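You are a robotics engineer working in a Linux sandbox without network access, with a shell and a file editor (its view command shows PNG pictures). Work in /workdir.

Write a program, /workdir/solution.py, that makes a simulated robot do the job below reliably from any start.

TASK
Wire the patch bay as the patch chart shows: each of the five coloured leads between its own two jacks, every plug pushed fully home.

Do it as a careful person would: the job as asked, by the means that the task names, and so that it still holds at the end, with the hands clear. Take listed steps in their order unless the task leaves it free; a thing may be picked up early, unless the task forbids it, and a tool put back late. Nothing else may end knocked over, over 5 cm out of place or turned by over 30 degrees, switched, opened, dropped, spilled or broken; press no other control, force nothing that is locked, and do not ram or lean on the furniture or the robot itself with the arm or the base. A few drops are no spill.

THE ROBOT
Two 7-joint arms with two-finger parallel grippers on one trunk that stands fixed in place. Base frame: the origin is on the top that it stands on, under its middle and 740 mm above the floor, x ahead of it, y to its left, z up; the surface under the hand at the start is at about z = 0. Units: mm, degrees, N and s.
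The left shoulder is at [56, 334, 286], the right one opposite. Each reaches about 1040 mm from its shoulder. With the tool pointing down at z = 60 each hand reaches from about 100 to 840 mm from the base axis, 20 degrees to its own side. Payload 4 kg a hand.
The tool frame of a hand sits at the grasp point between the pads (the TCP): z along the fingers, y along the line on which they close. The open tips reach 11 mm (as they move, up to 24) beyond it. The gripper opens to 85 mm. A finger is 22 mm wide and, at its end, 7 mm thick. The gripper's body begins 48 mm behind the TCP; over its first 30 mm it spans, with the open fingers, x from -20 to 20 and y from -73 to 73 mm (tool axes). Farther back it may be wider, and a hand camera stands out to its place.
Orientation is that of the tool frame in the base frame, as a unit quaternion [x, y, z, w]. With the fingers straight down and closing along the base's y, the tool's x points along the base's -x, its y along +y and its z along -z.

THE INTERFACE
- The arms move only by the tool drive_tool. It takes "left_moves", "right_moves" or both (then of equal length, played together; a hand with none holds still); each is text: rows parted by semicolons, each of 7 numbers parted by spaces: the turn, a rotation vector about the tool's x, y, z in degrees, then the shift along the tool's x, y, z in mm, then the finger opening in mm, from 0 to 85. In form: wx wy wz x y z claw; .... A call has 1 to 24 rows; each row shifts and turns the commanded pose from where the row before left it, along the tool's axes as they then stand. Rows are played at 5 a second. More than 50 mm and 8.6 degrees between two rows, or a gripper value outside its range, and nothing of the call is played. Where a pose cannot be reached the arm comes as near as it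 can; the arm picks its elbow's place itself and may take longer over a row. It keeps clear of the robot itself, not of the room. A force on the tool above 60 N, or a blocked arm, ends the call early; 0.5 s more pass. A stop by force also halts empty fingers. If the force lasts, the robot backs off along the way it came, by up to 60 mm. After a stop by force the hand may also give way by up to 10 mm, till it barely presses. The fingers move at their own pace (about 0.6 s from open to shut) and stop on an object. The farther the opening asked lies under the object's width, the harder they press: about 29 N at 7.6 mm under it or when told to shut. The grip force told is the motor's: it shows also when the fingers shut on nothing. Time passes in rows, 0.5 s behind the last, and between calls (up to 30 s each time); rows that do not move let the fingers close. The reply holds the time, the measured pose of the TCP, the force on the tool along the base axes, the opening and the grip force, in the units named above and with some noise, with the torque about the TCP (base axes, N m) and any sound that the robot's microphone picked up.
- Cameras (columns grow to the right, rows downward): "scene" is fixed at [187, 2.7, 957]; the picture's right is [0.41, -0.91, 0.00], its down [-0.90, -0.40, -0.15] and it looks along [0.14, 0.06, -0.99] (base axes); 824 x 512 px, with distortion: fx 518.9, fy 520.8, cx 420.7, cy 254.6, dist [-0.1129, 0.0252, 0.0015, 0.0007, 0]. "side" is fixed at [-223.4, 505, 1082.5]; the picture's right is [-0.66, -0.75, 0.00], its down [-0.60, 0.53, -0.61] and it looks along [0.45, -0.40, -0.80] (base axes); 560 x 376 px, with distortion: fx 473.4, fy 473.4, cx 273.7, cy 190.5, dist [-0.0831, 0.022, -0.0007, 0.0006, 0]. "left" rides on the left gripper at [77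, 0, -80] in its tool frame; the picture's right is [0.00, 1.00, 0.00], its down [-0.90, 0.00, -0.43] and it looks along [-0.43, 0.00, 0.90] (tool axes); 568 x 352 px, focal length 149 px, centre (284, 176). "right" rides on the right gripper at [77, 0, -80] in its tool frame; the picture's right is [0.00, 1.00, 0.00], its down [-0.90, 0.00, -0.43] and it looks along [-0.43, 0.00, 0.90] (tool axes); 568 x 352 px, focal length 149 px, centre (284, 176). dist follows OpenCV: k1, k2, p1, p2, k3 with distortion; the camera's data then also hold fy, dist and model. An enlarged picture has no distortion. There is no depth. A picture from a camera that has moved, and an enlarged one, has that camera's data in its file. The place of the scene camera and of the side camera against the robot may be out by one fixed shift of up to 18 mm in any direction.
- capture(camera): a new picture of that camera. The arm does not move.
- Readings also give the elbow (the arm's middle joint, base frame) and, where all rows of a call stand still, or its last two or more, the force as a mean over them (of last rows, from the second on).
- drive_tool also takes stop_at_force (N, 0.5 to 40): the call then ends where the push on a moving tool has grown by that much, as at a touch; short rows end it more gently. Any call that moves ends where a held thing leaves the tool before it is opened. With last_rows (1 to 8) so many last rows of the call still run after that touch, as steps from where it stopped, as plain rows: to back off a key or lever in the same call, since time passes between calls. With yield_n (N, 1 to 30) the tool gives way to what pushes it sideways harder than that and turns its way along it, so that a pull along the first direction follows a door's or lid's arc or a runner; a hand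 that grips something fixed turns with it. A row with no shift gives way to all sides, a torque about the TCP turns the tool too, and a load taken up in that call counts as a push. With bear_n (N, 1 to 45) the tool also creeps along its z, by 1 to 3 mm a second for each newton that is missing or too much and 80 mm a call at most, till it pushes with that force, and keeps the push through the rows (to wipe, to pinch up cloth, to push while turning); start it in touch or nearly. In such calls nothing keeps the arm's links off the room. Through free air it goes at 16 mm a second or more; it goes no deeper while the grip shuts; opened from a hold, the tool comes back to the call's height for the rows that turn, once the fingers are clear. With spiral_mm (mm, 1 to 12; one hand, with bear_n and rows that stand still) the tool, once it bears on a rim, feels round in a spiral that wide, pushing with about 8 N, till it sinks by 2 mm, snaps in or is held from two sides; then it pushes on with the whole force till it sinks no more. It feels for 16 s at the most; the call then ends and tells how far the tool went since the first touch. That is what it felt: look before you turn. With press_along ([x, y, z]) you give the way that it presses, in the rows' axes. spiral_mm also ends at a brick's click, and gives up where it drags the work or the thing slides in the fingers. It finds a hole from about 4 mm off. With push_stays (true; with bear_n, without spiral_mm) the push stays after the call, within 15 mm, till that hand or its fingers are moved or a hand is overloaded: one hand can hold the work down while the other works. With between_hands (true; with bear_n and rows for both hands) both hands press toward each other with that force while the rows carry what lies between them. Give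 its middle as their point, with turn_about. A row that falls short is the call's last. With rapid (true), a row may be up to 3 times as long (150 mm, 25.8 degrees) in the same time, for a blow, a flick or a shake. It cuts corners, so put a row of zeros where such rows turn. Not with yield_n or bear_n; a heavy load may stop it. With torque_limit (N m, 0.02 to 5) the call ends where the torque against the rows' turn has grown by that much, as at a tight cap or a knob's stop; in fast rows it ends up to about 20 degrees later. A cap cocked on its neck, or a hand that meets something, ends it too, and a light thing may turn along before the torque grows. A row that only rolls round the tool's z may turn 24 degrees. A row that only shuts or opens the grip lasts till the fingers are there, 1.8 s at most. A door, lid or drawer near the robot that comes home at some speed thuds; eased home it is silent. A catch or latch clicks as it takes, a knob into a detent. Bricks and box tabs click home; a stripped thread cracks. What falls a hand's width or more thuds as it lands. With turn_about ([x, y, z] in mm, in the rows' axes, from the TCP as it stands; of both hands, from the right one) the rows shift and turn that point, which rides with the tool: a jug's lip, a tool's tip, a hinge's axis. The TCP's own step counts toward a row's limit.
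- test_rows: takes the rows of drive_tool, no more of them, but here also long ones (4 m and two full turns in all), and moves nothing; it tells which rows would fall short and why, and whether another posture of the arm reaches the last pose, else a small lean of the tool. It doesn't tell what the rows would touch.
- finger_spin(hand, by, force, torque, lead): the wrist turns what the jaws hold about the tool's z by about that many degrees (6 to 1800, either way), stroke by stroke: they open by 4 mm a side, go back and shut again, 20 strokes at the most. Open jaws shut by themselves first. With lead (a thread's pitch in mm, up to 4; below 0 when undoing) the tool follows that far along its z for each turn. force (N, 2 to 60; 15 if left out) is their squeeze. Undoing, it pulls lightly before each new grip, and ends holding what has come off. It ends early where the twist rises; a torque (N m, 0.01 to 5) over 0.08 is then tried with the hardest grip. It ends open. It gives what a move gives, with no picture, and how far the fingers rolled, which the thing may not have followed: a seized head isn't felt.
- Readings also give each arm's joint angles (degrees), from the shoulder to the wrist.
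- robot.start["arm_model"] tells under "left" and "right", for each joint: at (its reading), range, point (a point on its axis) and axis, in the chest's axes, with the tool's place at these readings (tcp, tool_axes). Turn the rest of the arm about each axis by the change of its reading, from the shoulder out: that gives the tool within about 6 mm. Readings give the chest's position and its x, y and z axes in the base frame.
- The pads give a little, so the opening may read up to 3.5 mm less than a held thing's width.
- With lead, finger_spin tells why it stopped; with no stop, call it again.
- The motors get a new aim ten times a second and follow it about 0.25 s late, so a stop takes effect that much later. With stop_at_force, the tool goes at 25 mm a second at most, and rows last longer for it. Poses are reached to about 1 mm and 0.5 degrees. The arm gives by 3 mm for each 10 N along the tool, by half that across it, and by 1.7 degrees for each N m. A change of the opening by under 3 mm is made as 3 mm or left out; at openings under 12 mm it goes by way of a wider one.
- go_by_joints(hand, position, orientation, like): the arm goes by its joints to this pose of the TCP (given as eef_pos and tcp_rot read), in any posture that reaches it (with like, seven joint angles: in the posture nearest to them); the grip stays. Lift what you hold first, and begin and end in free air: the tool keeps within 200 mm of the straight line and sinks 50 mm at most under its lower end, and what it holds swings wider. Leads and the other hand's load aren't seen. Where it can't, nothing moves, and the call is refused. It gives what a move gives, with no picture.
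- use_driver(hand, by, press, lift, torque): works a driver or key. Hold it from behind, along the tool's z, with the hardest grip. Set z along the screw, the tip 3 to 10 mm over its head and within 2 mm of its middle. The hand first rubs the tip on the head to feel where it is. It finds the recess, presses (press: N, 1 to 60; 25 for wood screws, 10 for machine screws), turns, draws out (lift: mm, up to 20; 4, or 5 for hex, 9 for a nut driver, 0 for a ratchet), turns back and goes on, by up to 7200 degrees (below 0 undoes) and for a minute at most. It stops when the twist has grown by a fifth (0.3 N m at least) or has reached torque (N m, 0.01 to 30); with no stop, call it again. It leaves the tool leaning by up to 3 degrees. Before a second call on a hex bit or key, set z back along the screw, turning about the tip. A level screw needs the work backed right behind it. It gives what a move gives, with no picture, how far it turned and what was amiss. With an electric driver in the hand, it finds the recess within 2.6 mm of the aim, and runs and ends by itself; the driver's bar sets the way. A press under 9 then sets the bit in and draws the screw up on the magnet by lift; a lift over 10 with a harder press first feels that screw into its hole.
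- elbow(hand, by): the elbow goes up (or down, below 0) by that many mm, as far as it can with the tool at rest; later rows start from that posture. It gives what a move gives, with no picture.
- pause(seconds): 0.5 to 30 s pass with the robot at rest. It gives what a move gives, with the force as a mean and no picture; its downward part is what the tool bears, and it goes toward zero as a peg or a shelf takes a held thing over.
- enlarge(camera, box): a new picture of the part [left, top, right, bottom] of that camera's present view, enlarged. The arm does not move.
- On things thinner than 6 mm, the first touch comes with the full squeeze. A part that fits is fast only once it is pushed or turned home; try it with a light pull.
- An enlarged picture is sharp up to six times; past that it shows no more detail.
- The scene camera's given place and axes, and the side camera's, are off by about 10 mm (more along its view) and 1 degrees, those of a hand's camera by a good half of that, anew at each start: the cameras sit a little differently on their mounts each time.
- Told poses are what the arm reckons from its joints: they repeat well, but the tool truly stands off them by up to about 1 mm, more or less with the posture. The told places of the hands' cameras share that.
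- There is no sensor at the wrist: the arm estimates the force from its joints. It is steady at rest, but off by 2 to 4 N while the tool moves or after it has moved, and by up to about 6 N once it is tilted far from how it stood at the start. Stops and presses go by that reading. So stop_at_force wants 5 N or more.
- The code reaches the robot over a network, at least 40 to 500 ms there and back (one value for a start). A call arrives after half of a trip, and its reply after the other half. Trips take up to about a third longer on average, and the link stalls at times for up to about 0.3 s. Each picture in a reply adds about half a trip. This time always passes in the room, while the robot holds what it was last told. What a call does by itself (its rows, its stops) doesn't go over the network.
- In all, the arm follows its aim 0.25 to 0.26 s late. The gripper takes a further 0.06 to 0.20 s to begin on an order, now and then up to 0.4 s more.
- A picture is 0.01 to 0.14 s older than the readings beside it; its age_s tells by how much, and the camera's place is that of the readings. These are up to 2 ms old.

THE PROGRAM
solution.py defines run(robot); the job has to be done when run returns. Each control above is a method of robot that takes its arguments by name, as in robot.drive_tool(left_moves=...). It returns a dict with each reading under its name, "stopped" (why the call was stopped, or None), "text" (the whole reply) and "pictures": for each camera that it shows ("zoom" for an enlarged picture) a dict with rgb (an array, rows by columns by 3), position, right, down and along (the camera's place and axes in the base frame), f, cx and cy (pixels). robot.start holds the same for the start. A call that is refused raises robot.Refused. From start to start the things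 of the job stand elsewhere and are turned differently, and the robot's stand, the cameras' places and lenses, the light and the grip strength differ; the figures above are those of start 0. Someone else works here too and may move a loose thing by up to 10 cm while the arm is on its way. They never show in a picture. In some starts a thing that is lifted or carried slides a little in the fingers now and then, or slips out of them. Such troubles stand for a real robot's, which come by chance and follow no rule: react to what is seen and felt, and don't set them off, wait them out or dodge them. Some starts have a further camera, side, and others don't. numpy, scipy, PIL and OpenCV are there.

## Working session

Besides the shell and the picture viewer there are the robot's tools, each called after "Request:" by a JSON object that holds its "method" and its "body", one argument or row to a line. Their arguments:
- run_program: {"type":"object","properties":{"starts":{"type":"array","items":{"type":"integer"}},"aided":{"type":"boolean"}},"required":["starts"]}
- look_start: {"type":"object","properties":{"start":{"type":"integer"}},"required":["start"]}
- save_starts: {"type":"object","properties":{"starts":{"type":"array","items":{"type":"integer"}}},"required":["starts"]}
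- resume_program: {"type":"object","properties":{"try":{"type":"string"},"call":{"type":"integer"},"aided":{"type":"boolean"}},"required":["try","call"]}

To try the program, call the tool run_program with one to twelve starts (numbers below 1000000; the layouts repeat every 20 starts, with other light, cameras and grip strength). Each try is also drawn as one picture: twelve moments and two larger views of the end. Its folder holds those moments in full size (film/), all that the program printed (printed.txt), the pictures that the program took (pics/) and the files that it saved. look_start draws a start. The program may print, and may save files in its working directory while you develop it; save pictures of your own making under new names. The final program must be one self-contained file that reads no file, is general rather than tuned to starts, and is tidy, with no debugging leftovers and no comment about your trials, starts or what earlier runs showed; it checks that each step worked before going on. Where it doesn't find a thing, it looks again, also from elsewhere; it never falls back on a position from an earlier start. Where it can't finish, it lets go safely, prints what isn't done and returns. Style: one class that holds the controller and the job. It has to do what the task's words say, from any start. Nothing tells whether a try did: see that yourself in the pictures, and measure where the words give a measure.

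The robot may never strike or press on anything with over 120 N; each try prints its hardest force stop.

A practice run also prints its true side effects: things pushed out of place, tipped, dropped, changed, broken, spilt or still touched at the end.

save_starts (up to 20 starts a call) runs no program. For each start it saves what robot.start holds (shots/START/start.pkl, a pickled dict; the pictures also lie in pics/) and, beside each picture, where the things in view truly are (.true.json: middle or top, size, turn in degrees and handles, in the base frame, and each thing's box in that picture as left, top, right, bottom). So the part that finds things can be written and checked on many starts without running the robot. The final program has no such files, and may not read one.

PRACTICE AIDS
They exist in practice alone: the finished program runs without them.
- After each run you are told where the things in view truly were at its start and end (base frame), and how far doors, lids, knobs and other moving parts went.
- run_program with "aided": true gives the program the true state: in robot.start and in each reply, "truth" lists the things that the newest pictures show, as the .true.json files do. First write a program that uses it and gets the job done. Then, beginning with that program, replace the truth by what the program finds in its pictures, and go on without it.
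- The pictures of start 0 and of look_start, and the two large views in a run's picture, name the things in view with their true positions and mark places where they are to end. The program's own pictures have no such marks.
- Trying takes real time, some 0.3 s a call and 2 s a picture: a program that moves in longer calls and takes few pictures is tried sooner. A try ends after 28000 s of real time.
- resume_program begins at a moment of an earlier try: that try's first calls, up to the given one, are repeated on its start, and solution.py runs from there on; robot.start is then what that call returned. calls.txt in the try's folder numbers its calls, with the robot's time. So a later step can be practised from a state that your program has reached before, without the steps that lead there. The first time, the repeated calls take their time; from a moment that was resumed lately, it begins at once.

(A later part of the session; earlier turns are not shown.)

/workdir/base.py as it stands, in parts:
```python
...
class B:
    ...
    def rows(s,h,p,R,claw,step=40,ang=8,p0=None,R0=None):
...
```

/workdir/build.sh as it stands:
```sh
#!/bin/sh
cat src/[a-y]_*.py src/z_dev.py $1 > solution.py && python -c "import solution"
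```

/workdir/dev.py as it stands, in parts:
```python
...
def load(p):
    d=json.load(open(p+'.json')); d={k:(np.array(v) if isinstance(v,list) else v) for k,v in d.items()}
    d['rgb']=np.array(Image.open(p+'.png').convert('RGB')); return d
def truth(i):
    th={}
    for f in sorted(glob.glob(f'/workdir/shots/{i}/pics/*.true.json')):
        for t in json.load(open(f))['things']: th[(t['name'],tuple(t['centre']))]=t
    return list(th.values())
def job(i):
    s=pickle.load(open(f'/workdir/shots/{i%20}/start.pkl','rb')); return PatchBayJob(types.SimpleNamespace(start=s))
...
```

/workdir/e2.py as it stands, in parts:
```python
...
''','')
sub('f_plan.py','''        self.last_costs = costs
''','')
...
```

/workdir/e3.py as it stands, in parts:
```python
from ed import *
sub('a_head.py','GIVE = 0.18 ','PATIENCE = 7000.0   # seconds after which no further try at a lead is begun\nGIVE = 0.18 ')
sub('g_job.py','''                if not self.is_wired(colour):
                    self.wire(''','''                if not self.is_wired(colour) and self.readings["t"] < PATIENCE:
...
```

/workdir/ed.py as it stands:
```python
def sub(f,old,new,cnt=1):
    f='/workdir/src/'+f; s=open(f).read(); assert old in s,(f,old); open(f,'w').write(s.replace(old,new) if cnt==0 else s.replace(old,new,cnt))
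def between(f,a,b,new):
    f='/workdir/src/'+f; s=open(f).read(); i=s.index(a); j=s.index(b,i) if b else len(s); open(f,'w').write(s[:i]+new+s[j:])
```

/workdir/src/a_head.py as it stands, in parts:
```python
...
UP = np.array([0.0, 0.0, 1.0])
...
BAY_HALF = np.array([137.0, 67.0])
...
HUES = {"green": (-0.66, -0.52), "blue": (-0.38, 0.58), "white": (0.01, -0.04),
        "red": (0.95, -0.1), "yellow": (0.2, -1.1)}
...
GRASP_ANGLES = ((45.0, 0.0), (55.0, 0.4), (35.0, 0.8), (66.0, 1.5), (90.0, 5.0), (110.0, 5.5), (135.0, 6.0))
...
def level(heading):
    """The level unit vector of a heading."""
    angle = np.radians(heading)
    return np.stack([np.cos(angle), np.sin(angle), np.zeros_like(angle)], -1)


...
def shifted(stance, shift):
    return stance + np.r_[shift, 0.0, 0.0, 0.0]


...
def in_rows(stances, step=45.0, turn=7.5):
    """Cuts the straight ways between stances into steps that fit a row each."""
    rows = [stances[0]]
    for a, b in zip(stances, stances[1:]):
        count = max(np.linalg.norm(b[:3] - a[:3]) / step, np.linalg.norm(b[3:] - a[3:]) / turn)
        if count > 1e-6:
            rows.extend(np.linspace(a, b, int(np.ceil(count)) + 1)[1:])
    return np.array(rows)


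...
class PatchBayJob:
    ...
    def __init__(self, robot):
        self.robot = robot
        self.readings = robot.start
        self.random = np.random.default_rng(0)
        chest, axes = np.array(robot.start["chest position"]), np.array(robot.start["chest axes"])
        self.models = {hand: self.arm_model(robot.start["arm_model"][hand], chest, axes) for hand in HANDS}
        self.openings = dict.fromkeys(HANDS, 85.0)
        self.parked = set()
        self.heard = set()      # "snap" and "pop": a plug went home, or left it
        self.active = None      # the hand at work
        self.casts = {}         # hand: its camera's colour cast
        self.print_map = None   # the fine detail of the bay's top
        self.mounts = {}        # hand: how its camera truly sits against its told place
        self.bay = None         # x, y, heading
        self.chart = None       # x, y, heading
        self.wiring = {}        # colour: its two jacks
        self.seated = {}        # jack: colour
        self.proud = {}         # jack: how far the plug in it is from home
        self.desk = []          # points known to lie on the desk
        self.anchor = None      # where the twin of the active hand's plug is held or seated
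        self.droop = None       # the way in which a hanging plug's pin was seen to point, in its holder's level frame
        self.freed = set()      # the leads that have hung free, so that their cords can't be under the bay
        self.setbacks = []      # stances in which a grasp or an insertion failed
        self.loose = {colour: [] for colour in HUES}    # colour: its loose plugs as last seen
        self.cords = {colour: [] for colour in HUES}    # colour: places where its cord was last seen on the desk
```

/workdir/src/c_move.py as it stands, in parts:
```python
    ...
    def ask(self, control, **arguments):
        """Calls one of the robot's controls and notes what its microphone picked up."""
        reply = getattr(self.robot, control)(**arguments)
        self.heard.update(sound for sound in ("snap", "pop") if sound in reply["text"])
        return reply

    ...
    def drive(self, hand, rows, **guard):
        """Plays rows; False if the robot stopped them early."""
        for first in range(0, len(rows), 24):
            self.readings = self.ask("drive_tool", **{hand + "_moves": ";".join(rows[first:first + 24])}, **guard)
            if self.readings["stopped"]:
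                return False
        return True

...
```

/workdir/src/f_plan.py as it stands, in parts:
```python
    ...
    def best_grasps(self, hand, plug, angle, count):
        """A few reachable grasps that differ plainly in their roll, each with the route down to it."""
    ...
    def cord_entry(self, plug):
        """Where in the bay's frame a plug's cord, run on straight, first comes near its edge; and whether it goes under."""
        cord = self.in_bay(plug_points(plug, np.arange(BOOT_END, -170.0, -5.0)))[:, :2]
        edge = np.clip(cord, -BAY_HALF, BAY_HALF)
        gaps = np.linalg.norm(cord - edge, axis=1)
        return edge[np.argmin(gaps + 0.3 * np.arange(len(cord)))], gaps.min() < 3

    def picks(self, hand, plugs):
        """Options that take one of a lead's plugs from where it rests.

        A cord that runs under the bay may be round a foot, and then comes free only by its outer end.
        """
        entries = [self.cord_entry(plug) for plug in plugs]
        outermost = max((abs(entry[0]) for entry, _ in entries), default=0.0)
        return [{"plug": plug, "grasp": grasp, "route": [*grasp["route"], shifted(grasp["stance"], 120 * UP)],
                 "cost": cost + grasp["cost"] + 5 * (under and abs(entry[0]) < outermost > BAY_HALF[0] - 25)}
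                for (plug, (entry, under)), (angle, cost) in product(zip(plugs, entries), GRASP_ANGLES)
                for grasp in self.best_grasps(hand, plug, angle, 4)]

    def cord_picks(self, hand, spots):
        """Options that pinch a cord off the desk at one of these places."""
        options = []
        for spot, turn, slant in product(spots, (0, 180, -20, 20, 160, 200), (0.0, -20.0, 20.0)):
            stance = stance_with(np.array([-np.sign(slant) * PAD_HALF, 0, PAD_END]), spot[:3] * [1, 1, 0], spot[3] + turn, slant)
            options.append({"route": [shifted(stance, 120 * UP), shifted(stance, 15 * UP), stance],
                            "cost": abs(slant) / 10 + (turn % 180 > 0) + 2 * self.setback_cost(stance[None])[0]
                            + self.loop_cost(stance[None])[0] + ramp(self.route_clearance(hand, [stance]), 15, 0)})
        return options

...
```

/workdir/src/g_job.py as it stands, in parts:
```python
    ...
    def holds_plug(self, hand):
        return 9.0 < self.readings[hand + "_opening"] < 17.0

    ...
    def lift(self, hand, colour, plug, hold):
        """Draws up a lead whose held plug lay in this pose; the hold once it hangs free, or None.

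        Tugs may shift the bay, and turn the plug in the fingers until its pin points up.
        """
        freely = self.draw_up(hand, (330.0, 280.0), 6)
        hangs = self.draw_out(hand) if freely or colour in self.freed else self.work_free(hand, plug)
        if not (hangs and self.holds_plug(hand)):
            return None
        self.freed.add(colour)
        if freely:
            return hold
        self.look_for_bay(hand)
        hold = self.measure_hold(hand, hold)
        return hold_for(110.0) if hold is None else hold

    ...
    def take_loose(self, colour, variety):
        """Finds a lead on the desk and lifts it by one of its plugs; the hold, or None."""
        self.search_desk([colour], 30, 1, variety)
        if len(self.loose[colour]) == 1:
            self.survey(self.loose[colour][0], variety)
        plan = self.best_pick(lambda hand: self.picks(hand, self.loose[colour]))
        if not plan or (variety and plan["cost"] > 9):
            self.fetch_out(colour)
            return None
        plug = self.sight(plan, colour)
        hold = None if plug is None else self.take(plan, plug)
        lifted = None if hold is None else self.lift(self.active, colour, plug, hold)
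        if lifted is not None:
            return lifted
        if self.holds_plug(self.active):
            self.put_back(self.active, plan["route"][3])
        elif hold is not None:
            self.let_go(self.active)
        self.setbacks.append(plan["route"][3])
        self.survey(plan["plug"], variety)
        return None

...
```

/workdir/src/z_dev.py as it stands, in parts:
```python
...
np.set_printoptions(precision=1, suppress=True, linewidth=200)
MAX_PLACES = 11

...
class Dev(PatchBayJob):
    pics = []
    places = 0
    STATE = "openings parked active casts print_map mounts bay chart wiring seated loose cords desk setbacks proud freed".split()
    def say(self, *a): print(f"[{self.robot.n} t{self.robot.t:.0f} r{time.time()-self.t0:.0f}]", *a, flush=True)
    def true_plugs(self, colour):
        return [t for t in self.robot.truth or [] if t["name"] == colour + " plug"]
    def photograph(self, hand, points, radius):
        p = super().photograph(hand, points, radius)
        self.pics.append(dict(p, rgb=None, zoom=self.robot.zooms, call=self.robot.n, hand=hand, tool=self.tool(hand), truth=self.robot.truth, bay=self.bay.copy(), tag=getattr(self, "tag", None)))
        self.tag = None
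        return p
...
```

```bash
cd /workdir && cp -r src src_bak_0430 && cat src/d_see.py
```

```text
    # ------------------------------------------------------------ pictures

    def corrected(self, picture, mount):
        """The picture with its camera's place and axes set right by a mount's shift and turn."""
        axes = np.column_stack([picture["right"], picture["down"], picture["along"]])
        right, down, along = (axes @ Rotation.from_rotvec(mount[3:], degrees=True).as_matrix()).T
        return dict(picture, position=picture["position"] + axes @ mount[:3], right=right, down=down, along=along)

    def told_camera(self, hand):
        """The hand's camera as it stands now, from its place on the tool at the start."""
        start = self.robot.start
        first = start["pictures"][hand]
        place, axes = self.tool(hand)
        turn = axes @ Rotation.from_quat(start[hand + "_tcp_rot"]).as_matrix().T
        return dict(first, position=place + turn @ (first["position"] - start[hand + "_eef_pos"]),
                    **{axis: turn @ first[axis] for axis in ("right", "down", "along")})

    def photograph(self, hand, points, radius):
        """An enlarged picture of these points and of what lies within the radius round them."""
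        mount = self.mounts.get(hand, np.zeros(6))
        camera = self.corrected(self.told_camera(hand), mount)
        around = np.reshape(points, (-1, 1, 3)) + radius * np.array(
            [camera["right"], -camera["right"], camera["down"], -camera["down"]])
        pixels = project(camera, around.reshape(-1, 3))
        size = np.array(camera["rgb"].shape[1::-1], float)
        low, high = np.clip(pixels.min(0), 0, size), np.clip(pixels.max(0), 0, size)
        half = size / 2 * np.clip(((high - low) / size).max(), 1 / 6, 1)
        middle = np.clip((low + high) / 2, half, size - half)
        box = [int(x) for x in np.rint(np.r_[middle - half, middle + half])]
        told = self.ask("enlarge", camera=hand, box=box)["pictures"]["zoom"]
        return dict(self.corrected(told, mount), cast=self.casts.get(hand))

    def views_of(self, hand, target, distance, slants=(0.0, 20.0, 35.0), sweep=0.0):
        """Options that hold the hand's camera this far from a target and then sweep it sideways."""
        options = []
        for heading in self.stance(hand)[3] + np.arange(-180.0, 180.0, 22.5):
            for slant in slants:
                stance = stance_with(CAMERA_AT + [0, 0, distance], target, heading, slant)
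                route = side_steps(stance, sweep)
                if self.route_clearance(hand, route) > 10:
                    options.append({"route": route, "cost": slant / 30 + self.loop_cost(stance[None])[0]})
        return options

    def fresh_view(self, hand, options, seen_from):
        """Goes to the view that differs most from the last few, and adds it to them; False if there is none."""
        for option in options if seen_from else ():
            apart = Rotation.from_matrix(axes_of(option["route"][0])) * Rotation.concatenate(seen_from[-4:]).inv()
            option["cost"] = -np.minimum(np.degrees(apart.magnitude()), 100).min() / 15
        plan = self.choose(hand, options)
        if plan:
            self.begin(plan)
            seen_from.append(Rotation.from_matrix(self.tool(hand)[1]))
        return bool(plan)

    def search(self, score, start, spread, rounds=12, count=200):
        """Climbs a score by random trials in a narrowing cloud; the best trial and its score."""
        best, cloud = np.array(start, float), np.diag(np.square(spread, dtype=float))
        for _ in range(rounds):
            trials = self.random.multivariate_normal(best, cloud, count)
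            trials[0] = best
            scores = score(trials)
            order = np.argsort(-scores)
            steps = trials[order[:count // 8]] - best
            best, cloud = trials[order[0]], 0.25 * cloud + 0.6 * steps.T @ steps / len(steps)
        return best, scores[order[0]]

    # ------------------------------------------------------------ the bay

    @staticmethod
    def ring_map(grey, step):
        """How much each pixel of a top view looks like the middle of a jack, from -1 to 1."""
        reach = int(11 / step)
        radius = np.hypot(*np.mgrid[-reach:reach + 1, -reach:reach + 1]) * step
        ring = (ramp(radius, 2.7, 4.3) * ramp(radius, 8.8, 7.2)).astype(np.float32)
        seen = cv2.erode((grey > 0).astype(np.float32), np.ones(radius.shape))
        return np.pad(cv2.matchTemplate(grey, ring, cv2.TM_CCOEFF_NORMED), reach) * seen

    def find_bay(self, picture, middle, half):
        """The bay's x, y and heading from its grid of jacks, the share of them that show, and the grid's scale.

        Where an end of the grid is hidden, so that it fits in two places, the one nearer the middle counts.
        """
        step = 1.5
        points = grid(np.add(half, 114), step) + np.r_[middle, BAY_TOP]
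        rings = ramp(self.ring_map(sample(picture, log_grey(picture), points), step), 0.35, 0.75)
        rings = cv2.GaussianBlur(cv2.dilate(rings, np.ones((3, 3))), (0, 0), 0.7)
        edge, (rows, cols) = int(114 / step), rings.shape
        doubt = 0.05 * ramp(np.linalg.norm(points[edge:-edge, edge:-edge, :2] - middle, axis=-1), 12, 30)
        best = (None, -1.0, 1.0)
        for heading in np.arange(-200.0, -20.0, 1.5):
            for scale in (0.92, 0.96, 1.0, 1.04, 1.08):
                offsets = np.rint(scale * JACKS @ turned(heading).T / step).astype(int)
                total = sum(rings[edge + j:rows - edge + j, edge + i:cols - edge + i] for i, j, _ in offsets)
                _, share, _, (col, row) = cv2.minMaxLoc(total / len(JACKS) - doubt)
                if share > best[1]:
                    best = (np.r_[points[row + edge, col + edge, :2], heading], share, scale)
        return best

    def ring_sightings(self, picture, bay, scale):
        """The jacks that show plainly in a picture, and their pixels."""
        step, axes = 0.33, turned(bay[2])
        marks, pixels = [], []
        for jack in JACKS:
            middle = np.r_[bay[:2], BAY_TOP] + scale * axes @ jack
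            grey = sample(picture, log_grey(picture), middle + scale * grid((19, 19), step) @ axes.T)
            quality, offset = self.peak(self.ring_map(grey, step))
            if quality > 0.7 and grey.min() > 0:
                marks.append(jack)
                pixels.append(project(picture, middle + scale * axes @ np.r_[offset * step, 0]))
        return np.reshape(marks, (-1, 3)), np.reshape(pixels, (-1, 2))

    @staticmethod
    def peak(match):
        """The height of a map's peak and its place from the map's middle, to a part of a pixel."""
        _, height, _, (col, row) = cv2.minMaxLoc(match)
        if not (0 < row < match.shape[0] - 1 and 0 < col < match.shape[1] - 1):
            return 0.0, np.zeros(2)
        lines = np.array([match[row, col - 1:col + 2], match[row - 1:row + 2, col]])
        fine = (lines[:, 2] - lines[:, 0]) / np.maximum(4 * lines[:, 1] - 2 * lines[:, 0] - 2 * lines[:, 2], 1e-9)
        return height, [col, row] + fine - (np.array(match.shape[::-1]) - 1) / 2

    @staticmethod
    def top_points(pose, marks):
        """Marks of the bay's top in the base frame, for a pose of x, y, heading, rise and two tilts."""
        tilt = Rotation.from_rotvec([pose[4], pose[5], 0], degrees=True).as_matrix()
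        return np.r_[pose[:2], BAY_TOP + pose[3]] + marks @ (turned(pose[2]) @ tilt).T

    def calibrate(self, hand):
        """Looks at the jacks from several sides and works out how the hand's camera sits on its mount."""
        sightings, seen_from = [], []
        for count in range(12):
            distance, slants = (230.0, (-40.0, -30.0)) if count % 2 else (290.0, (0.0, 20.0, 35.0))
            if not self.fresh_view(hand, self.views_of(hand, self.on_bay(np.zeros(3)), distance, slants), seen_from):
                continue
            for radius in (60.0, 170.0):
                picture = self.photograph(hand, self.on_bay(JACKS), radius)
                bay, share, scale = self.find_bay(picture, self.bay[:2], (130, 130))
                if share > 0.6:
                    self.bay = bay
                    marks, pixels = self.ring_sightings(picture, bay, scale)
                    sightings += [(picture, marks, pixels)] * (len(marks) >= 6)
                    break
            if len(sightings) >= 6 and self.fit_mount(hand, sightings[-6:], 0.1 + 0.07 * count):
                return True
        return False

    def fit_mount(self, hand, sightings, allowed):
        """Fits the camera's mount and the bay's pose to sightings of the jacks; False if one is off by more pixels."""
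        def misses(x):
            return [(project(self.corrected(picture, x[:6]), self.top_points(x[6:], marks)) - pixels).ravel()
                    for picture, marks, pixels in sightings]

        def misfit(x):
            return np.r_[np.concatenate(misses(x)), x[:3] / 20, x[3:6] / 3, x[9] / 1.5, x[10:] / 0.5]

        x = least_squares(misfit, np.r_[np.zeros(6), self.bay, np.zeros(3)], loss="soft_l1").x
        sightings = [(picture, *self.ring_sightings(self.corrected(picture, x[:6]), x[6:9], 1.0))
                     for picture, _, _ in sightings]
        x = least_squares(misfit, x, loss="soft_l1", f_scale=0.5).x
        if any(len(miss) < 8 or np.abs(miss).mean() > allowed for miss in misses(x)):
            return False
        self.mounts[hand], self.bay = x[:6], x[6:9]
        pictures = [self.corrected(picture, x[:6]) for picture, _, _ in sightings]
        self.learn_top(hand, pictures, self.top_points(x[6:], TOP_SPOTS))
        return True

    def learn_top(self, hand, pictures, points):
        """Notes the camera's cast on the bay's grey top and, the first time, the print on that top."""
        colours = np.vstack([sample(picture, picture["rgb"], points[::8, ::8]).reshape(-1, 3) for picture in pictures])
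        self.casts[hand] = np.median(log_hue(colours[colours.max(1) > 0])[:2], 1)
        if self.print_map is None:
            details = [fine_detail(sample(picture, log_grey(picture), points), 4 / MAP_STEP) for picture in pictures]
            self.print_map = np.mean(details, 0).astype(np.float32)

    def match_top(self, picture, known, corner, bay, reach, shrink):
        """How well a known piece of the bay's top, from this corner on, fits a picture near a pose; and the best shift."""
        step = MAP_STEP * shrink
        known = cv2.GaussianBlur(known, (0, 0), shrink / 2)[::shrink, ::shrink]
        border = int(reach / step)
        rows, cols = np.mgrid[-border:known.shape[0] + border, -border:known.shape[1] + border] * step
        points = self.top_points(np.r_[bay, 0, 0, 0], corner + np.stack([cols, rows, 0 * rows], -1))
        grey = cv2.GaussianBlur(log_grey(picture), (0, 0), shrink / 3)
        seen = fine_detail(sample(picture, grey, points), 4 / step)
        energy = cv2.matchTemplate(seen * seen, np.ones_like(known), cv2.TM_CCORR)
        own = np.sum(known * known)
        quality, offset = self.peak(cv2.matchTemplate(seen, known, cv2.TM_CCORR) / np.sqrt(own * np.maximum(energy, own)))
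        return quality, (turned(bay[2]) @ np.r_[offset * step, 0])

    def best_match(self, picture, reach, most_turn, turn_step):
        """The pose round the bay's last in which its print fits a picture best, and how well.

        What repeats from jack to jack counts less, so that a shift by one jack fits plainly worse.
        """
        phases = np.arange(self.print_map.shape[1]) % round(JACK_PITCH / MAP_STEP)
        repeats = np.column_stack([self.print_map[:, phases == phase].mean(1) for phase in np.unique(phases)])
        known = self.print_map - 0.6 * repeats[:, phases]
        poses = self.bay + np.outer(np.arange(-most_turn, most_turn + 0.1, turn_step), UP)
        qualities, shifts = zip(*(self.match_top(picture, known, TOP_SPOTS[0, 0], pose, reach, 3) for pose in poses))
        best = 1 + int(np.argmax(qualities[1:-1]))
        before, high, after = qualities[best - 1:best + 2]
        turn = turn_step * np.clip((after - before) / max(4 * high - 2 * before - 2 * after, 1e-6), -1, 1)
        return poses[best] + shifts[best] + turn * UP, high

    def track_bay(self, picture, least=0.13):
        """Brings the bay's pose up to date from a picture; False if it doesn't show.

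        A faint fit will do where it was last seen; elsewhere the fit has to be plain and better.
        """
        near, quality = self.best_match(picture, 9, 5, 1.0)
        far, better = self.best_match(picture, 140, 9 if quality > 0.36 else 90, 1.5)
        if better > max(quality + 0.07, 1.5 * quality, 0.25, least):
            self.bay = far
        elif quality > least:
            self.bay = near
        else:
            return False
        return True

    def look_for_bay(self, hand):
        """Checks on the bay from where the hand is, far round its last pose if need be; whether it shows."""
        camera = self.told_camera(hand)
        sights = unit(self.on_bay(JACKS) - camera["position"])
        if np.mean((sights[:, 2] < -0.5) & (sights @ camera["along"] > 0.6)) < 0.5:
            return False
        return self.track_bay(self.photograph(hand, self.on_bay(JACKS), 130.0), least=0.18)

    def jack_places(self, picture):
        """Where the jacks are, in height too, from how the pieces of the bay's print lie in a picture."""
        marks, pixels, size = [], [], int(32 / MAP_STEP)
        for row, col in product(*(range(0, count - size + 1, size // 2) for count in self.print_map.shape)):
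            piece, spots = (each[row:row + size, col:col + size] for each in (self.print_map, TOP_SPOTS))
            if np.square(piece).mean() > 0.08:
                quality, shift = self.match_top(picture, piece, spots[0, 0], self.bay, 4, 1)
                if quality > 0.6:
                    marks.append(np.average(spots.reshape(-1, 3), 0, np.square(piece).ravel()))
                    pixels.append(project(picture, self.on_bay(marks[-1]) + shift))
        marks, pixels = np.reshape(marks, (-1, 3)), np.reshape(pixels, (-1, 2))

        def misfit(pose):
            return np.r_[(project(picture, self.top_points(pose, marks)) - pixels).ravel(),
                         (pose[:3] - self.bay) / [4, 4, 2], pose[3] / 1.5, pose[4:] / 0.3]

        pose = least_squares(misfit, np.r_[self.bay, 0, 0, 0], loss="soft_l1", f_scale=0.5).x
        return self.top_points(pose, JACKS)

    # ------------------------------------------------------------ the chart

    @staticmethod
    def on_chart(charts, spots):
        """Spots of the chart's face, counted from the middle of its diagram, for a batch of chart poses."""
        up_face = spots[:, 1] + CHART_PANEL_AT
        local = np.column_stack([spots[:, 0], up_face * np.sin(CHART_LEAN), up_face * np.cos(CHART_LEAN)])
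        return (charts * [1, 1, 0])[:, None] + local @ turned(charts[:, 2]).transpose(0, 2, 1)

    def find_chart(self, pictures):
        """The chart's x, y and heading, from its dark diagram on the pale card, and how plainly it shows."""
        along = np.linspace(-0.9, 0.9, 8)
        rim = np.vstack([[(t, s) for t in along for s in (-1, 1)], [(s, t) for t in along[1:-1] for s in (-1, 1)]])
        normals = np.where(np.abs(rim) == 1, rim, 0)
        dark = [rim * CHART_PANEL_HALF - normals * inset for inset in (3, 8)]
        pale = [rim * CHART_PANEL_HALF + normals * [wide, high] for wide, high in ((4, 3), (30, 5), (65, 4))]
        greys = [cv2.GaussianBlur(log_grey(picture), (0, 0), 1.0) for picture in pictures]

        def score(charts):
            total = 0.0
            for picture, grey in zip(pictures, greys):
                inside = sample(picture, grey, self.on_chart(charts, np.vstack(dark))).reshape(len(charts), 2, -1)
                outside = sample(picture, grey, self.on_chart(charts, np.vstack(pale))).reshape(len(charts), 3, -1)
                contrast = ramp(outside[:, :, None] - inside[:, None], 0.1, 0.8) * (inside[:, None] > 0)
                total = total + contrast.mean((1, 2, 3))
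            return total / len(pictures)

        aside, behind, turn = np.meshgrid(np.arange(-260, 261, 20), np.arange(90, 350, 6), np.arange(-21, 22, 6))
        places = self.on_bay(np.stack([aside, behind, 0 * turn], -1).reshape(-1, 3))
        charts = np.column_stack([places[:, :2], self.bay[2] + turn.ravel()])
        starts = charts[np.argsort(-score(charts))[:4]]
        return max((self.search(score, start, [8, 8, 3]) for start in starts), key=lambda found: found[1])

    def read_chart(self, picture):
        """Each colour's two jacks, from the dots of the diagram; None if they don't read plainly."""
        spots = (CHART_DOTS[:, None] + grid((3, 3), 1.5)[..., :2].reshape(-1, 2)).reshape(-1, 2)
        colours = sample(picture, picture["rgb"], self.on_chart(self.chart[None], spots)).reshape(len(JACKS), -1, 3)
        red, blue, light = log_hue(np.median(colours, 1), picture["cast"])
        names = list(HUES)
        hues = np.array([HUES[name] for name in names for _ in range(2)])
        cost = np.hypot(red[:, None] - hues[:, 0], blue[:, None] - hues[:, 1])
        whites = [name == "white" for name in names for _ in range(2)]
        cost[:, whites] += (light.max() - light)[:, None]
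        dots, slots = linear_sum_assignment(cost)
        if cost[dots, slots].max() > 0.55:
            return None
        return {name: sorted(dots[slots // 2 == k].tolist()) for k, name in enumerate(names)}
```

```bash
cd /workdir && cat src/e_plugs.py
```

```text
    # ------------------------------------------------------------ the plugs

    @staticmethod
    def tint_map(picture, colour):
        """For each pixel, how much it has a lead's colour and how dark it is."""
        red, blue, light = log_hue(cv2.GaussianBlur(picture["rgb"], (0, 0), 0.7), picture["cast"])
        usual = np.percentile(light, 60)
        hue = np.array(HUES[colour])
        if colour == "white":
            tint = ramp(np.hypot(red - hue[0], blue - hue[1]), 0.24, 0.1) * ramp(light, usual - 0.45, usual - 0.1)
        else:
            along = (red * hue[0] + blue * hue[1]) / np.hypot(*hue)
            tint = ramp(along / np.hypot(*hue), 0.4, 0.68) * ramp(along / (np.hypot(red, blue) + 1e-6), 0.8, 0.92)
        return np.dstack([tint, ramp(light, usual - 0.25, usual - 0.8)]).astype(np.float32)

    @staticmethod
    def plug_score(picture, tints, plugs):
        """How well each of a batch of plug poses fits a picture: about 1 for a true one, 0 for none."""
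        middle, axis = plugs[:, :3], pin_way(plugs)
        sight = unit(middle - picture["position"])
        across = unit(np.cross(axis, sight) + 1e-9)
        away, lengthwise = np.cross(across, axis), np.cross(sight, across)
        facing = np.sign(np.sum(axis * sight, 1))[:, None]
        frame = np.stack([axis, across, -facing * away, lengthwise], 1)

        def side(sign, margins):
            return [(t, sign * (BARREL_RADIUS + m), 0, 0) for t in (-15, -9, -3, 3, 9, 15) for m in margins]

        def ends(margins):
            return [(t * BARREL_HALF, s * 5.0, t * 4.9, t * m) for t in (-1, 1) for s in (-1, 1) for m in margins]

        def mean_at(spots):
            return sample(picture, tints, middle[:, None] + np.array(spots, float) @ frame).mean(1)

        inner, outer = (-0.6, -2.0, -5.0), (0.6, 2.0, 4.5)
        inside, beyond = mean_at(side(-1, inner) + side(1, inner) + 2 * ends(inner)), mean_at(ends(outer))
        beside = np.sort([mean_at(side(sign, outer))[:, 0] for sign in (-1, 1)], 0)     # its twin may lie on one side
        boot, pin = (mean_at([(t * end, 0, 0, 0) for t in (21, 23, 25)]) for end in (-1, 1))
        return inside[:, 0] - 0.5 * beyond[:, 0] - [0.4, 0.1] @ beside + 0.2 * (boot[:, 1] - pin[:, 1])

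    @staticmethod
    def edge_map(picture, blur):
        """For each pixel, the products of the colour gradients, taken against the light round it: xx, xy and yy."""
        light = np.square(picture["rgb"].astype(np.float32) + 8)
        image, gain = cv2.GaussianBlur(light, (0, 0), blur), cv2.GaussianBlur(light, (0, 0), blur + 3) ** -0.75
        gx, gy = (cv2.Scharr(image, -1, *order) * gain * (blur / 128) for order in ((1, 0), (0, 1)))
        return np.dstack([(gx * gx).sum(2), (gx * gy).sum(2), (gy * gy).sum(2)])

    @staticmethod
    def edge_score(picture, edges, plugs, up_to=PIN_TIP):
        """How strong the edges are along the outline of each of a batch of plug poses, up to a point of its axis."""
        middle, axis = plugs[:, None, :3], pin_way(plugs)[:, None]
        t, aside, off, weights, slope = OUTLINE.T
        weights = weights * (t <= up_to)
        centres = middle + t[:, None] * axis
        sight = unit(centres - picture["position"])
        across = unit(np.cross(axis, sight) + 1e-9)
        away = np.cross(across, axis)
        side = np.where(OUTLINE_KIND == 1, -np.sign(t * np.sum(axis * sight, -1)), -1.0)
        points = centres + aside[:, None] * across + (side * off)[..., None] * away
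        tangents = np.where(OUTLINE_KIND[:, None] == 0, axis + slope[:, None] * across, unit(
            off[:, None] * across - (side * aside)[..., None] * away))
        x, y = np.moveaxis(unit(project(picture, points + tangents) - project(picture, points) + 1e-9), -1, 0)
        xx, xy, yy = np.moveaxis(sample(picture, edges, points, cv2.INTER_CUBIC), -1, 0)
        normal = np.sqrt(np.maximum(y * y * xx - 2 * x * y * xy + x * x * yy, 0))
        along = np.sqrt(np.maximum(x * x * xx + 2 * x * y * xy + y * y * yy, 0))
        return np.log1p(np.maximum(normal - 0.7 * along, 0) / 0.25) @ weights / weights.sum()

    def floor_under(self, points):
        return BAY_TOP * np.all(np.abs(self.in_bay(points)[..., :2]) < BAY_HALF, -1)

    def barrel_rays(self, picture, tints):
        """Rays from the camera to the blobs of a colour that are as thick as a barrel."""
        barrel = picture["f"] * 2 * BARREL_RADIUS / picture["position"][2]
        blobs = cv2.GaussianBlur(tints[..., 0], (0, 0), barrel / 2.2) - cv2.GaussianBlur(tints[..., 0], (0, 0), 2 * barrel)
        size = int(1.5 * barrel) | 1
        rows, cols = np.nonzero((blobs == cv2.dilate(blobs, np.ones((size, size)))) & (blobs > 0.27))
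        best = np.argsort(-blobs[rows, cols])[:12]
        rays = ray_of(picture, np.column_stack([cols[best], rows[best]]))
        return rays[rays[:, 2] < -0.2]

    def plug_scorer(self, pictures, colour):
        """A function that scores plug poses in these pictures: by colour, or by blurred or sharp edges too."""
        tints = [self.tint_map(picture, colour) for picture in pictures]
        for picture in pictures:
            if "edges" not in picture:
                picture["edges"] = [self.edge_map(picture, blur) for blur in (2.2, 1.0)]

        def score(plugs, sharpness=None):
            fits = [self.plug_score(picture, tint, plugs) for picture, tint in zip(pictures, tints)]
            fit = (np.mean(fits, 0) + np.min(fits, 0)) / 2
            if sharpness is None:
                return fit
            edges = [self.edge_score(picture, picture["edges"][sharpness], plugs) for picture in pictures]
            return np.mean(edges, 0) + (1.0, 0.4)[sharpness] * fit

        return score, tints

    def find_plugs(self, pictures, colour):
        """The plugs of a colour that a pair of pictures shows, each with its score, the plainest first."""
        fit_of, tints = self.plug_scorer(pictures, colour)

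        def score(plugs, sharpness=None):
            ends = plug_points(plugs, (-BARREL_HALF, BARREL_HALF, PIN_TIP - 3))
            sunk = np.maximum([4.0, 4.0, 0.0] + self.floor_under(ends) * [1, 1, 0] - ends[..., 2], 0).max(1)
            return fit_of(plugs, sharpness) - 0.02 * sunk

        def polish(start):
            rough, _ = self.search(lambda plugs: score(plugs, 0), start, [1.5, 1.5, 2.5, 4, 9], rounds=6, count=100)
            return self.search(lambda plugs: score(plugs, 1), rough, [0.5, 0.5, 1, 1, 3], rounds=9, count=100)

        def rough_fit(origin, ray):
            """The best fit on or right beside a ray that is none of the plugs known so far."""
            trials = np.column_stack([origin + np.outer((heights - origin[2]) / ray[2], ray), headings, rises])
            flat = trials[(heights == heights[0]) & (rises == 0)]
            trials = np.vstack([trials, *(flat + [x, y, 0, 0, 0] for x, y, _ in grid((12, 12), 4).reshape(-1, 3))])
            for plug in known:
                trials = trials[np.linalg.norm(np.cross(trials[:, :3] - origin, unit(plug[:3] - origin)), axis=1) > 11]
            scores = score(trials) - 0.001 * np.abs(trials[:, 4]) if len(trials) else np.zeros(1)
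            best = (None, 0.0)
            for _ in range(4):
                if scores.max() > 0.35 and best[1] < 0.8:
                    start = trials[np.argmax(scores)]
                    best = max(best, self.search(score, start, [3, 3, 3, 8, 10], rounds=6, count=80), key=lambda pair: pair[1])
                    scores[np.abs(wrap(trials[:, 3] - start[3])) < 45] = 0.0
            return best

        def is_new(plug):
            return self.room_distance(plug[:3]) > -2 and all(
                to_segment(plug_points(plug, (-8, 0, 8)), *plug_points(other, (-45, BARREL_HALF))).min() > 10 for other in known)

        heights, headings, rises = (x.ravel() for x in np.meshgrid(
            np.r_[7.0, 14:130:8], np.arange(0, 360, 20.0), [0, -30, 30, -60, -85]))
        known = [self.seated_plug(jack) for jack in self.seated]
        found = []
        for picture, tint in zip(pictures, tints):
            for ray in self.barrel_rays(picture, tint):
                for _ in range(2):
                    plug, fit = rough_fit(picture["position"], ray)
                    if fit < 0.6 or not is_new(plug):
                        break
                    tilts = (0, -25, -50, -75) if plug[2] > 18 else (0,)
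                    plug, edges = max((polish(np.r_[plug[:3], plug[3] + turn, tilt]) for turn in (0, 180) for tilt in tilts),
                                      key=lambda pair: pair[1])
                    if is_new(plug):
                        known.append(plug)
                        found.append((plug, fit_of(plug[None])[0], edges))
        return sorted(found, key=lambda each: -each[1])

    @staticmethod
    def spot_map(picture, image, place, radius):
        """For each pixel of an image, how much it stands out as part of a spot of about this radius at a place."""
        size = radius * picture["f"] / ((place - picture["position"]) @ picture["along"])
        disc = cv2.getStructuringElement(cv2.MORPH_ELLIPSE, (int(4 * size) | 1,) * 2)
        return cv2.morphologyEx(cv2.GaussianBlur(image, (0, 0), size / 2.5), cv2.MORPH_TOPHAT, disc)

    def find_hanging(self, pictures, colour, near, reach):
        """The pose within reach of a place in which a pair of pictures best shows a plug hanging pin down; and how plainly.

        It is sought round the spots that both pictures show as dark as its boot or of its barrel's colour.
        """
        fit_of, tints = self.plug_scorer(pictures, colour)
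        boots = [self.spot_map(picture, -log_grey(picture), near, 3.8) for picture in pictures]
        barrels = [self.spot_map(picture, tint[..., 0], near, BARREL_RADIUS + 2) for picture, tint in zip(pictures, tints)]

        def in_both(images, points):
            return np.min([sample(picture, image, points) for picture, image in zip(pictures, images)], 0)

        def posed(trials):
            """Plug poses for places and tilts toward x and y."""
            return np.column_stack([trials[:, :3], heading_of(trials[:, 3:]), np.hypot(*trials[:, 3:].T) - 90])

        def score(trials, sharpness):
            dark = in_both(boots, plug_points(posed(trials), [BOOT_MIDDLE]))[:, 0]
            return (fit_of(posed(trials), sharpness) + np.interp(dark, (0.1, 0.6, 1.4), (0.0, 0.3, 0.5))
                    - 0.6 * ramp(np.hypot(*trials[:, 3:].T), 45, 90))

        def polish(start):
            rough, _ = self.search(lambda trials: score(trials, 0), start, [2, 2, 3, 5, 5], rounds=6, count=100)
            return max((self.search(lambda trials: score(trials, 1), each, [0.7, 0.7, 0.7, 2, 2], rounds=9, count=100)
                        for each in (start, rough)), key=lambda pair: pair[1])

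        tilts = grid((64, 64), 8).reshape(-1, 3)[:, :2]
        tilted = np.pad(tilts[np.hypot(*tilts.T) < 70], ((0, 0), (3, 0)))
        space = near + grid((reach, reach), 3).reshape(-1, 1, 3) + np.outer(np.arange(-0.7 * reach, reach, 3), UP)
        starts = []
        for images, along, count in ((boots, BOOT_MIDDLE, 50), (barrels, 0.0, 30)):
            spots, marks = (space - along * UP).reshape(-1, 3), in_both(images, space - along * UP).ravel()
            for _ in range(count):
                spots, marks = spots[marks > 0.15], marks[marks > 0.15]
                if len(spots):
                    spot = spots[np.argmax(marks)]
                    trials = np.column_stack([spot - along * pin_way(posed(tilted)), tilted[:, 3:]])
                    starts += [self.search(lambda trials: score(trials, 1), trials[np.argmax(score(trials, sharpness))],
                                           [1.5, 1.5, 1.5, 4, 4], rounds=2, count=40) for sharpness in (0, 1)]
                    marks[np.linalg.norm(spots - spot, axis=1) < 7] = 0.0
        found = [polish(start) for start, _ in sorted(starts, key=lambda pair: -pair[1])[:8]]
        best, plainness = max(found, key=lambda pair: pair[1], default=(np.r_[near, 0, 0], 0.0))
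        plugs = posed(best[None])
        return plugs[0], plainness + fit_of(plugs)[0] / 2

    def seated_plug(self, jack):
        return np.r_[self.on_bay(JACKS[jack]) + UP * (BARREL_HALF + self.proud.get(jack, 0.0)), 0.0, -90.0]

    def loose_ones(self):
        return [plug for plugs in self.loose.values() for plug in plugs]

    def open_jacks(self, colour):
        return [jack for jack in self.wiring[colour] if jack not in self.seated]

    def loose_plugs(self, pictures, colour):
        """The plugs of a colour that show plainly in a pair of pictures and are not seated."""
        plugs = [plug for plug, fit, edges in self.find_plugs(pictures, colour) if fit > 0.68 and fit + edges > 2.03]
        return [self.settled(plug, pictures) for plug in plugs[:len(self.open_jacks(colour))]]

    def settled(self, plug, pictures):
        """A plug that seems near the surface under it, moved along the line of sight to rest on that surface."""
        ends = plug_points(plug, (-BARREL_HALF, BARREL_HALF, PIN_TIP - 2))
        thickness = np.array([BARREL_RADIUS, BARREL_RADIUS, 0]) * np.cos(np.radians(plug[4])) + [0, 0, 2.5]
        gap = np.min(ends[:, 2] - thickness - self.floor_under(ends) * (plug[2] > BAY_TOP - 5))
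        sight = plug[:3] - np.mean([picture["position"] for picture in pictures], 0)
        if gap > np.linalg.norm(sight) / 70:
            return plug
        return np.r_[plug[:3] - gap * sight / min(sight[2], -0.5 * np.linalg.norm(sight)), plug[3:]]

    def take_pair(self, hand, route, target, radius):
        """Pictures of a target from each of two stances, or None if the hand doesn't get there."""
        pictures = []
        for stance in route:
            if not self.move(hand, [stance]):
                return None
            pictures.append(self.photograph(hand, target, radius))
        return pictures

    def note_plugs(self, pictures, colours):
        """Brings what is known of the loose plugs of these colours up to date from a pair of pictures."""
        def in_view(plug):
            pixels = np.array([project(picture, plug[:3]) / picture["rgb"].shape[1::-1] for picture in pictures])
            return np.all((pixels > 0.08) & (pixels < 0.92))

        for colour in colours:
            seen = self.loose_plugs(pictures, colour)
            unseen = [old for old in self.loose[colour]
                      if not in_view(old) and all(np.linalg.norm(old[:3] - new[:3]) > 15 for new in seen)]
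            self.loose[colour] = (seen + unseen)[:len(self.open_jacks(colour))]
            self.desk += [plug[:2] for plug in seen if plug[2] < 10]

    def cord_spots(self, pictures, colour, middle):
        """Places round a middle where a pair of pictures shows a cord lying on the desk, each with its heading."""
        tints = [self.tint_map(picture, colour)[..., 0] for picture in pictures]

        def tint_at(points):
            return np.min([sample(picture, tint, points) for picture, tint in zip(pictures, tints)], 0)

        points = grid((200, 200), 1.5) + np.r_[middle[:2], CORD_RADIUS]
        points = points[(tint_at(points) > 0.4) & (self.room_distance(points) > 12)]
        for plug in self.loose_ones():
            points = points[to_segment(points, *plug_points(plug, (BOOT_END, PIN_TIP))) > 14]
        points = points[::1 + len(points) // 2000]
        if not len(points):
            return []
        headings = np.arange(0.0, 180.0, 15.0)
        strips = np.array([[along, aside, 0.0] for aside in (0, -6, 6) for along in range(-15, 16, 3)])
        strips = (strips @ turned(headings).transpose(0, 2, 1)).reshape(-1, 3)
        means = tint_at(points[:, None] + strips).reshape(len(points), len(headings), 3, -1).mean(-1)
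        fits, spots = means[..., 0] - means[..., 1:].max(-1), []
        for k in np.argsort(-fits.max(1)):
            if fits[k].max() > 0.45 and all(np.linalg.norm(points[k] - spot[:3]) > 15 for spot in spots):
                spots.append(np.r_[points[k], headings[np.argmax(fits[k])]])
        return spots

    def survey(self, spot, variety=0.0):
        """Looks down on a spot of the desk and notes the bay and the loose leads; False if no hand can."""
        target = np.r_[spot[:2], 0.0]
        first = self.active if abs(spot[1]) < 330 else HANDS[int(spot[1] < 0)]
        for hand in (first, other_than(first)):
            options = [dict(view, cost=view["cost"] + variety * self.random.random())
                       for view in self.views_of(hand, target, 360.0, sweep=90.0)]
            if hand != self.active and self.choose(hand, options):
                self.take_turn(hand)
            plan = hand == self.active and self.choose(hand, options)
            pictures = plan and self.begin(plan) and self.take_pair(hand, plan["route"], target, 190.0)
            if pictures:
                if not self.track_bay(pictures[1], least=0.33):
                    self.look_for_bay(hand)
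                colours = [colour for colour in self.wiring if self.open_jacks(colour)]
                self.note_plugs(pictures, colours)
                for colour in colours:
                    spots = self.cord_spots(pictures, colour, target)
                    self.cords[colour] = spots if len(spots) > 2 else self.cords[colour]
                return True
        return False

    def search_desk(self, colours, count, enough, variety=0.0):
        """Surveys so many spots at most, until enough of the loose plugs of each of these colours are known.

        The spots lie round the bay first and then all over what the arms can reach.
        """
        spots = list(self.on_bay(np.array([[x, y, -BAY_TOP] for x, y in (
            (225, -40), (-225, -40), (40, 130), (0, -150), (0, 0), (-190, 110), (230, 110), (-180, -170), (180, -170))], float)))
        wider = grid((375, 750), 125).reshape(-1, 3) + [250.0, 0.0, 0.0]
        for spot in sorted(wider[self.chart_distance(wider) > 40], key=lambda spot: np.linalg.norm(spot[:2] - self.bay[:2])):
            if all(np.linalg.norm(spot - other) > 200 for other in spots):
                spots.append(spot)
        for spot in spots[:count]:
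            if all(len(self.loose[colour]) >= enough for colour in colours):
                return
            self.survey(spot, variety=variety)

    def rise_of(self, views, jack):
        """How far a jack's plug stands proud in these views of the bay; how well it fits there, and how well at home."""
        rises, fits = np.arange(-1.0, PIN_LENGTH - 1, 0.5), []
        for picture, places in views:
            plugs = np.array([[*places[jack] + (BARREL_HALF + rise) * UP, 0.0, -90.0] for rise in rises])
            tinted = self.plug_score(picture, self.tint_map(picture, self.seated[jack]), plugs)
            fits.append(self.edge_score(picture, self.edge_map(picture, 1.0), plugs, BARREL_HALF) + np.maximum(tinted, 0) / 2)
        fit = np.mean(fits, 0)
        return rises[np.argmax(fit)], fit.max(), fit[rises <= 1].max()

    def measure_hold(self, hand, hold):
        """How the plug sits in the fingers now, if it was last known to sit in this hold; None if it doesn't show."""
        place, axes = self.tool(hand)
        picture = self.photograph(hand, place + np.array([held_point(hold, t) for t in (-26, 46)]) @ axes.T, 16.0)
        edges = [self.edge_map(picture, blur) for blur in (2.2, 1.0)]
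        contact = held_point(hold, -AHEAD)

        def score(holds, sharpness):
            ways = hold_way(holds)
            way = ways @ axes.T
            plugs = np.column_stack([place + holds[:, :3] @ axes.T, heading_of(way), np.degrees(np.arcsin(way[:, 2]))])
            moved = held_point(holds, -AHEAD) - contact
            along = np.sum(moved * ways, 1)
            changes = np.column_stack([np.linalg.norm((moved - along[:, None] * ways)[:, ::2], axis=1) / 0.8, along / 2.5,
                                       moved[:, 1] / 1.0, (holds[:, 3:] - hold[3:]) / 2.0])
            return self.edge_score(picture, edges[sharpness], plugs) - 0.025 * np.log1p(changes ** 2 / 3).sum(1)

        def moved_by(turn, slide):
            start = hold + [0, 0, 0, turn, 0]
            start[:3] = contact + (AHEAD + slide) * hold_way(start)
            return start

        def polish(start):
            return self.search(lambda holds: score(holds, 1), start, [0.7, 0.3, 0.7, 2, 0.7], rounds=10, count=120)

        starts = [moved_by(turn, slide) for turn in (-26, -13, 0, 13, 26, 40) for slide in (-6, -2, 2, 7, 12)]
        rough = [self.search(lambda holds: score(holds, 0), start, [1.5, 0.6, 1.5, 4, 1.5], rounds=4, count=64) for start in starts]
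        rough.sort(key=lambda pair: -pair[1])
        found, fit = max((polish(start) for start, _ in rough[:6]), key=lambda pair: pair[1])
        sight = unit(found[:3] - CAMERA_AT)
        found, fit = max([(found, fit)] + [polish(found + np.r_[deeper * sight, turn, 0])
                                           for deeper, turn in ((-6, 0), (-3, 0), (3, 0), (6, 0), (-2, -5), (2, 5))],
                         key=lambda pair: pair[1])
        return found if fit > 1.08 or (fit > 0.8 and np.linalg.norm((found - hold) / [6, 3, 6, 14, 6]) < 1) else None
```

```bash
cd /workdir && grep -h "refused after" runs/04*/printed.txt | cut -c1-110 | sed 's/call [0-9]*//' | sort | uniq -c | sort -rn | head -5; cat > e1.py <<'E'
from ed import *
sub('a_head.py','''        count = max(np.linalg.norm(b[:3] - a[:3]) / step, np.linalg.norm(b[3:] - a[3:]) / turn)
''','''        coupling = np.sqrt(1 + np.abs(np.sin(np.radians([a[4], b[4]]))).max())      # a lean lets heading and slant add up
        count = max(np.linalg.norm(b[:3] - a[:3]) / step, coupling * np.linalg.norm(b[3:] - a[3:]) / turn)
''')
sub('a_head.py','''        self.freed = set()      # the leads that have hung free, so that their cords can't be under the bay
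''','''        self.freed = set()      # the leads that have hung free, so that their cords can't be under the bay
        self.snagged = set()    # the leads that wouldn't come free when they were last lifted
''')
sub('c_move.py','''        """Plays rows; False if the robot stopped them early."""
        for first in range(0, len(rows), 24):
            self.readings = self.ask("drive_tool", **{hand + "_moves": ";".join(rows[first:first + 24])}, **guard)
''','''        """Plays rows; False if the robot refused them or stopped them early."""
        for first in range(0, len(rows), 24):
            try:
                self.readings = self.ask("drive_tool", **{hand + "_moves": ";".join(rows[first:first + 24])}, **guard)
            except self.robot.Refused as refusal:
                self.readings = dict(self.readings, stopped=f"refused: {refusal}")
''')
between('f_plan.py','''    def picks(self, hand, plugs):''','''    def cord_picks(''','''    def picks(self, hand, plugs, snagged=False):
        """Options that take one of a lead's plugs from where it rests.

        A cord that runs under a corner of the bay may be round a foot, and then comes free best by its
        outer end. The tugs that this takes can twist a plug out of any but a square grasp.
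        """
        entries = [self.cord_entry(plug) for plug in plugs]
        outermost = max((abs(entry[0]) for entry, _ in entries), default=0.0)
        hooked = outermost > BAY_HALF[0] - 25 and any(under for _, under in entries)
        angles = [(angle, (cost + 3) * (angle != 90)) for angle, cost in GRASP_ANGLES] if hooked or snagged else GRASP_ANGLES
        return [{"plug": plug, "grasp": grasp, "route": [*grasp["route"], shifted(grasp["stance"], 120 * UP)],
                 "cost": cost + grasp["cost"] + 5 * (hooked and under and abs(entry[0]) < outermost)}
                for (plug, (entry, under)), (angle, cost) in product(zip(plugs, entries), angles)
                for grasp in self.best_grasps(hand, plug, angle, 4)]

''')
sub('g_job.py','''        if not (hangs and self.holds_plug(hand)):
            return None
        self.freed.add(colour)
''','''        if not (hangs and self.holds_plug(hand)):
            self.snagged.add(colour)
            return None
        self.freed.add(colour)
''')
sub('g_job.py','''self.picks(hand, self.loose[colour]))''','''self.picks(hand, self.loose[colour], colour in self.snagged - self.freed))''')
sub('a_head.py',"the leads that wouldn't come free when they were last lifted","the leads that were lifted and did not come free")
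sub('z_dev.py','proud freed"','proud freed snagged"')
sub('z_dev.py','MAX_PLACES = 11','MAX_PLACES = 14')
E
cat ed.py; PYTHONPATH=. python e1.py && ./build.sh && sed -n '/def picks/,/def cord_picks/p' src/f_plan.py
```

```text
      1     !! refused after  go_by_joints it found no way there; nothing moved {'position': [448.5, 259.29, 5
      1     !! refused after  go_by_joints it found no way there; nothing moved {'position': [404.31, 141.25, 
      1     !! refused after  go_by_joints it found no way there; nothing moved {'position': [403.56, -126.8, 5
      1     !! refused after  go_by_joints it found no way there; nothing moved {'position': [382.73, 98.54, 5
      1     !! refused after  go_by_joints it found no way there; nothing moved {'position': [380.58, 15.56, 5
def sub(f,old,new,cnt=1):
    f='/workdir/src/'+f; s=open(f).read(); assert old in s,(f,old); open(f,'w').write(s.replace(old,new) if cnt==0 else s.replace(old,new,cnt))
def between(f,a,b,new):
    f='/workdir/src/'+f; s=open(f).read(); i=s.index(a); j=s.index(b,i) if b else len(s); open(f,'w').write(s[:i]+new+s[j:])
    def picks(self, hand, plugs, snagged=False):
        """Options that take one of a lead's plugs from where it rests.

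        A cord that runs under a corner of the bay may be round a foot, and then comes free best by its
        outer end. The tugs that this takes can twist a plug out of any but a square grasp.
        """
        entries = [self.cord_entry(plug) for plug in plugs]
        outermost = max((abs(entry[0]) for entry, _ in entries), default=0.0)
        hooked = outermost > BAY_HALF[0] - 25 and any(under for _, under in entries)
        angles = [(angle, (cost + 3) * (angle != 90)) for angle, cost in GRASP_ANGLES] if hooked or snagged else GRASP_ANGLES
        return [{"plug": plug, "grasp": grasp, "route": [*grasp["route"], shifted(grasp["stance"], 120 * UP)],
                 "cost": cost + grasp["cost"] + 5 * (hooked and under and abs(entry[0]) < outermost)}
                for (plug, (entry, under)), (angle, cost) in product(zip(plugs, entries), angles)
                for grasp in self.best_grasps(hand, plug, angle, 4)]

    def cord_picks(self, hand, spots):
```

```bash
cd /workdir && cat > t_hook.py <<'E'
from dev import *
BB=pickle.load(open('bays.pkl','rb'))
for i in range(20):
    J=job(i); J.bay=np.array(BB[i],float); T=truth(i); out=[]
    for c in HUES:
        P=[t for t in T if t['name']==c+' plug']; L=[t for t in T if t['name']==c+' patch lead']
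        if not L or len(P)<2: out.append(c+'?'); continue
        plugs=[]
        for t in P:
            h=max((t['yaw']+90,t['yaw']-90),key=lambda h: level(h)@(np.array(t['centre'])-np.array(L[0]['centre'])))
            plugs.append(np.r_[np.array(t['centre'])-10*level(h),h,0])
        e=[J.cord_entry(p) for p in plugs]; om=max(abs(x[0][0]) for x in e)
        if any(u for _,u in e): out.append(f"{c} {'HOOK' if om>112 else ''} {[(x[0].round().tolist(),bool(x[1])) for x in e]}")
    print(i,out)
E
python t_hook.py
```

```text
0 ['white  [([-94.0, -66.0], True), ([-52.0, -65.0], True)]', 'yellow HOOK [([64.0, -67.0], True), ([119.0, -67.0], True)]']
1 ['white HOOK [([-137.0, 67.0], False), ([-137.0, 58.0], True)]', 'red HOOK [([-137.0, 26.0], False), ([-135.0, -15.0], True)]']
2 ['white  [([-78.0, -66.0], True), ([-73.0, -63.0], True)]']
3 []
4 ['green HOOK [([-97.0, 66.0], True), ([-137.0, 67.0], False)]']
5 []
6 ['green HOOK [([-91.0, 67.0], True), ([-119.0, 67.0], False)]', 'white HOOK [([-137.0, -67.0], False), ([-118.0, -64.0], True)]', 'yellow  [([15.0, -63.0], True), ([57.0, -65.0], True)]']
7 []
8 ['white  [([-106.0, -66.0], True), ([-65.0, -67.0], True)]', 'yellow HOOK [([97.0, -67.0], True), ([136.0, -53.0], True)]']
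9 []
10 ['yellow HOOK [([102.0, -64.0], True), ([137.0, -65.0], False)]']
11 ['blue HOOK [([137.0, 65.0], True), ([137.0, 67.0], False)]']
12 ['yellow HOOK [([110.0, -65.0], True), ([137.0, 48.0], False)]']
13 ['yellow HOOK [([119.0, -66.0], True), ([137.0, -67.0], False)]']
14 []
15 []
16 ['yellow HOOK [([121.0, -67.0], True), ([137.0, 18.0], False)]']
17 ['green  [([-13.0, 67.0], True), ([-60.0, 67.0], False)]', 'white  [([-60.0, -63.0], True), ([-21.0, -67.0], True)]', 'yellow  [([11.0, -63.0], True), ([53.0, -65.0], True)]']
18 []
19 ['white HOOK [([-137.0, -67.0], False), ([-107.0, -64.0], True)]']
```

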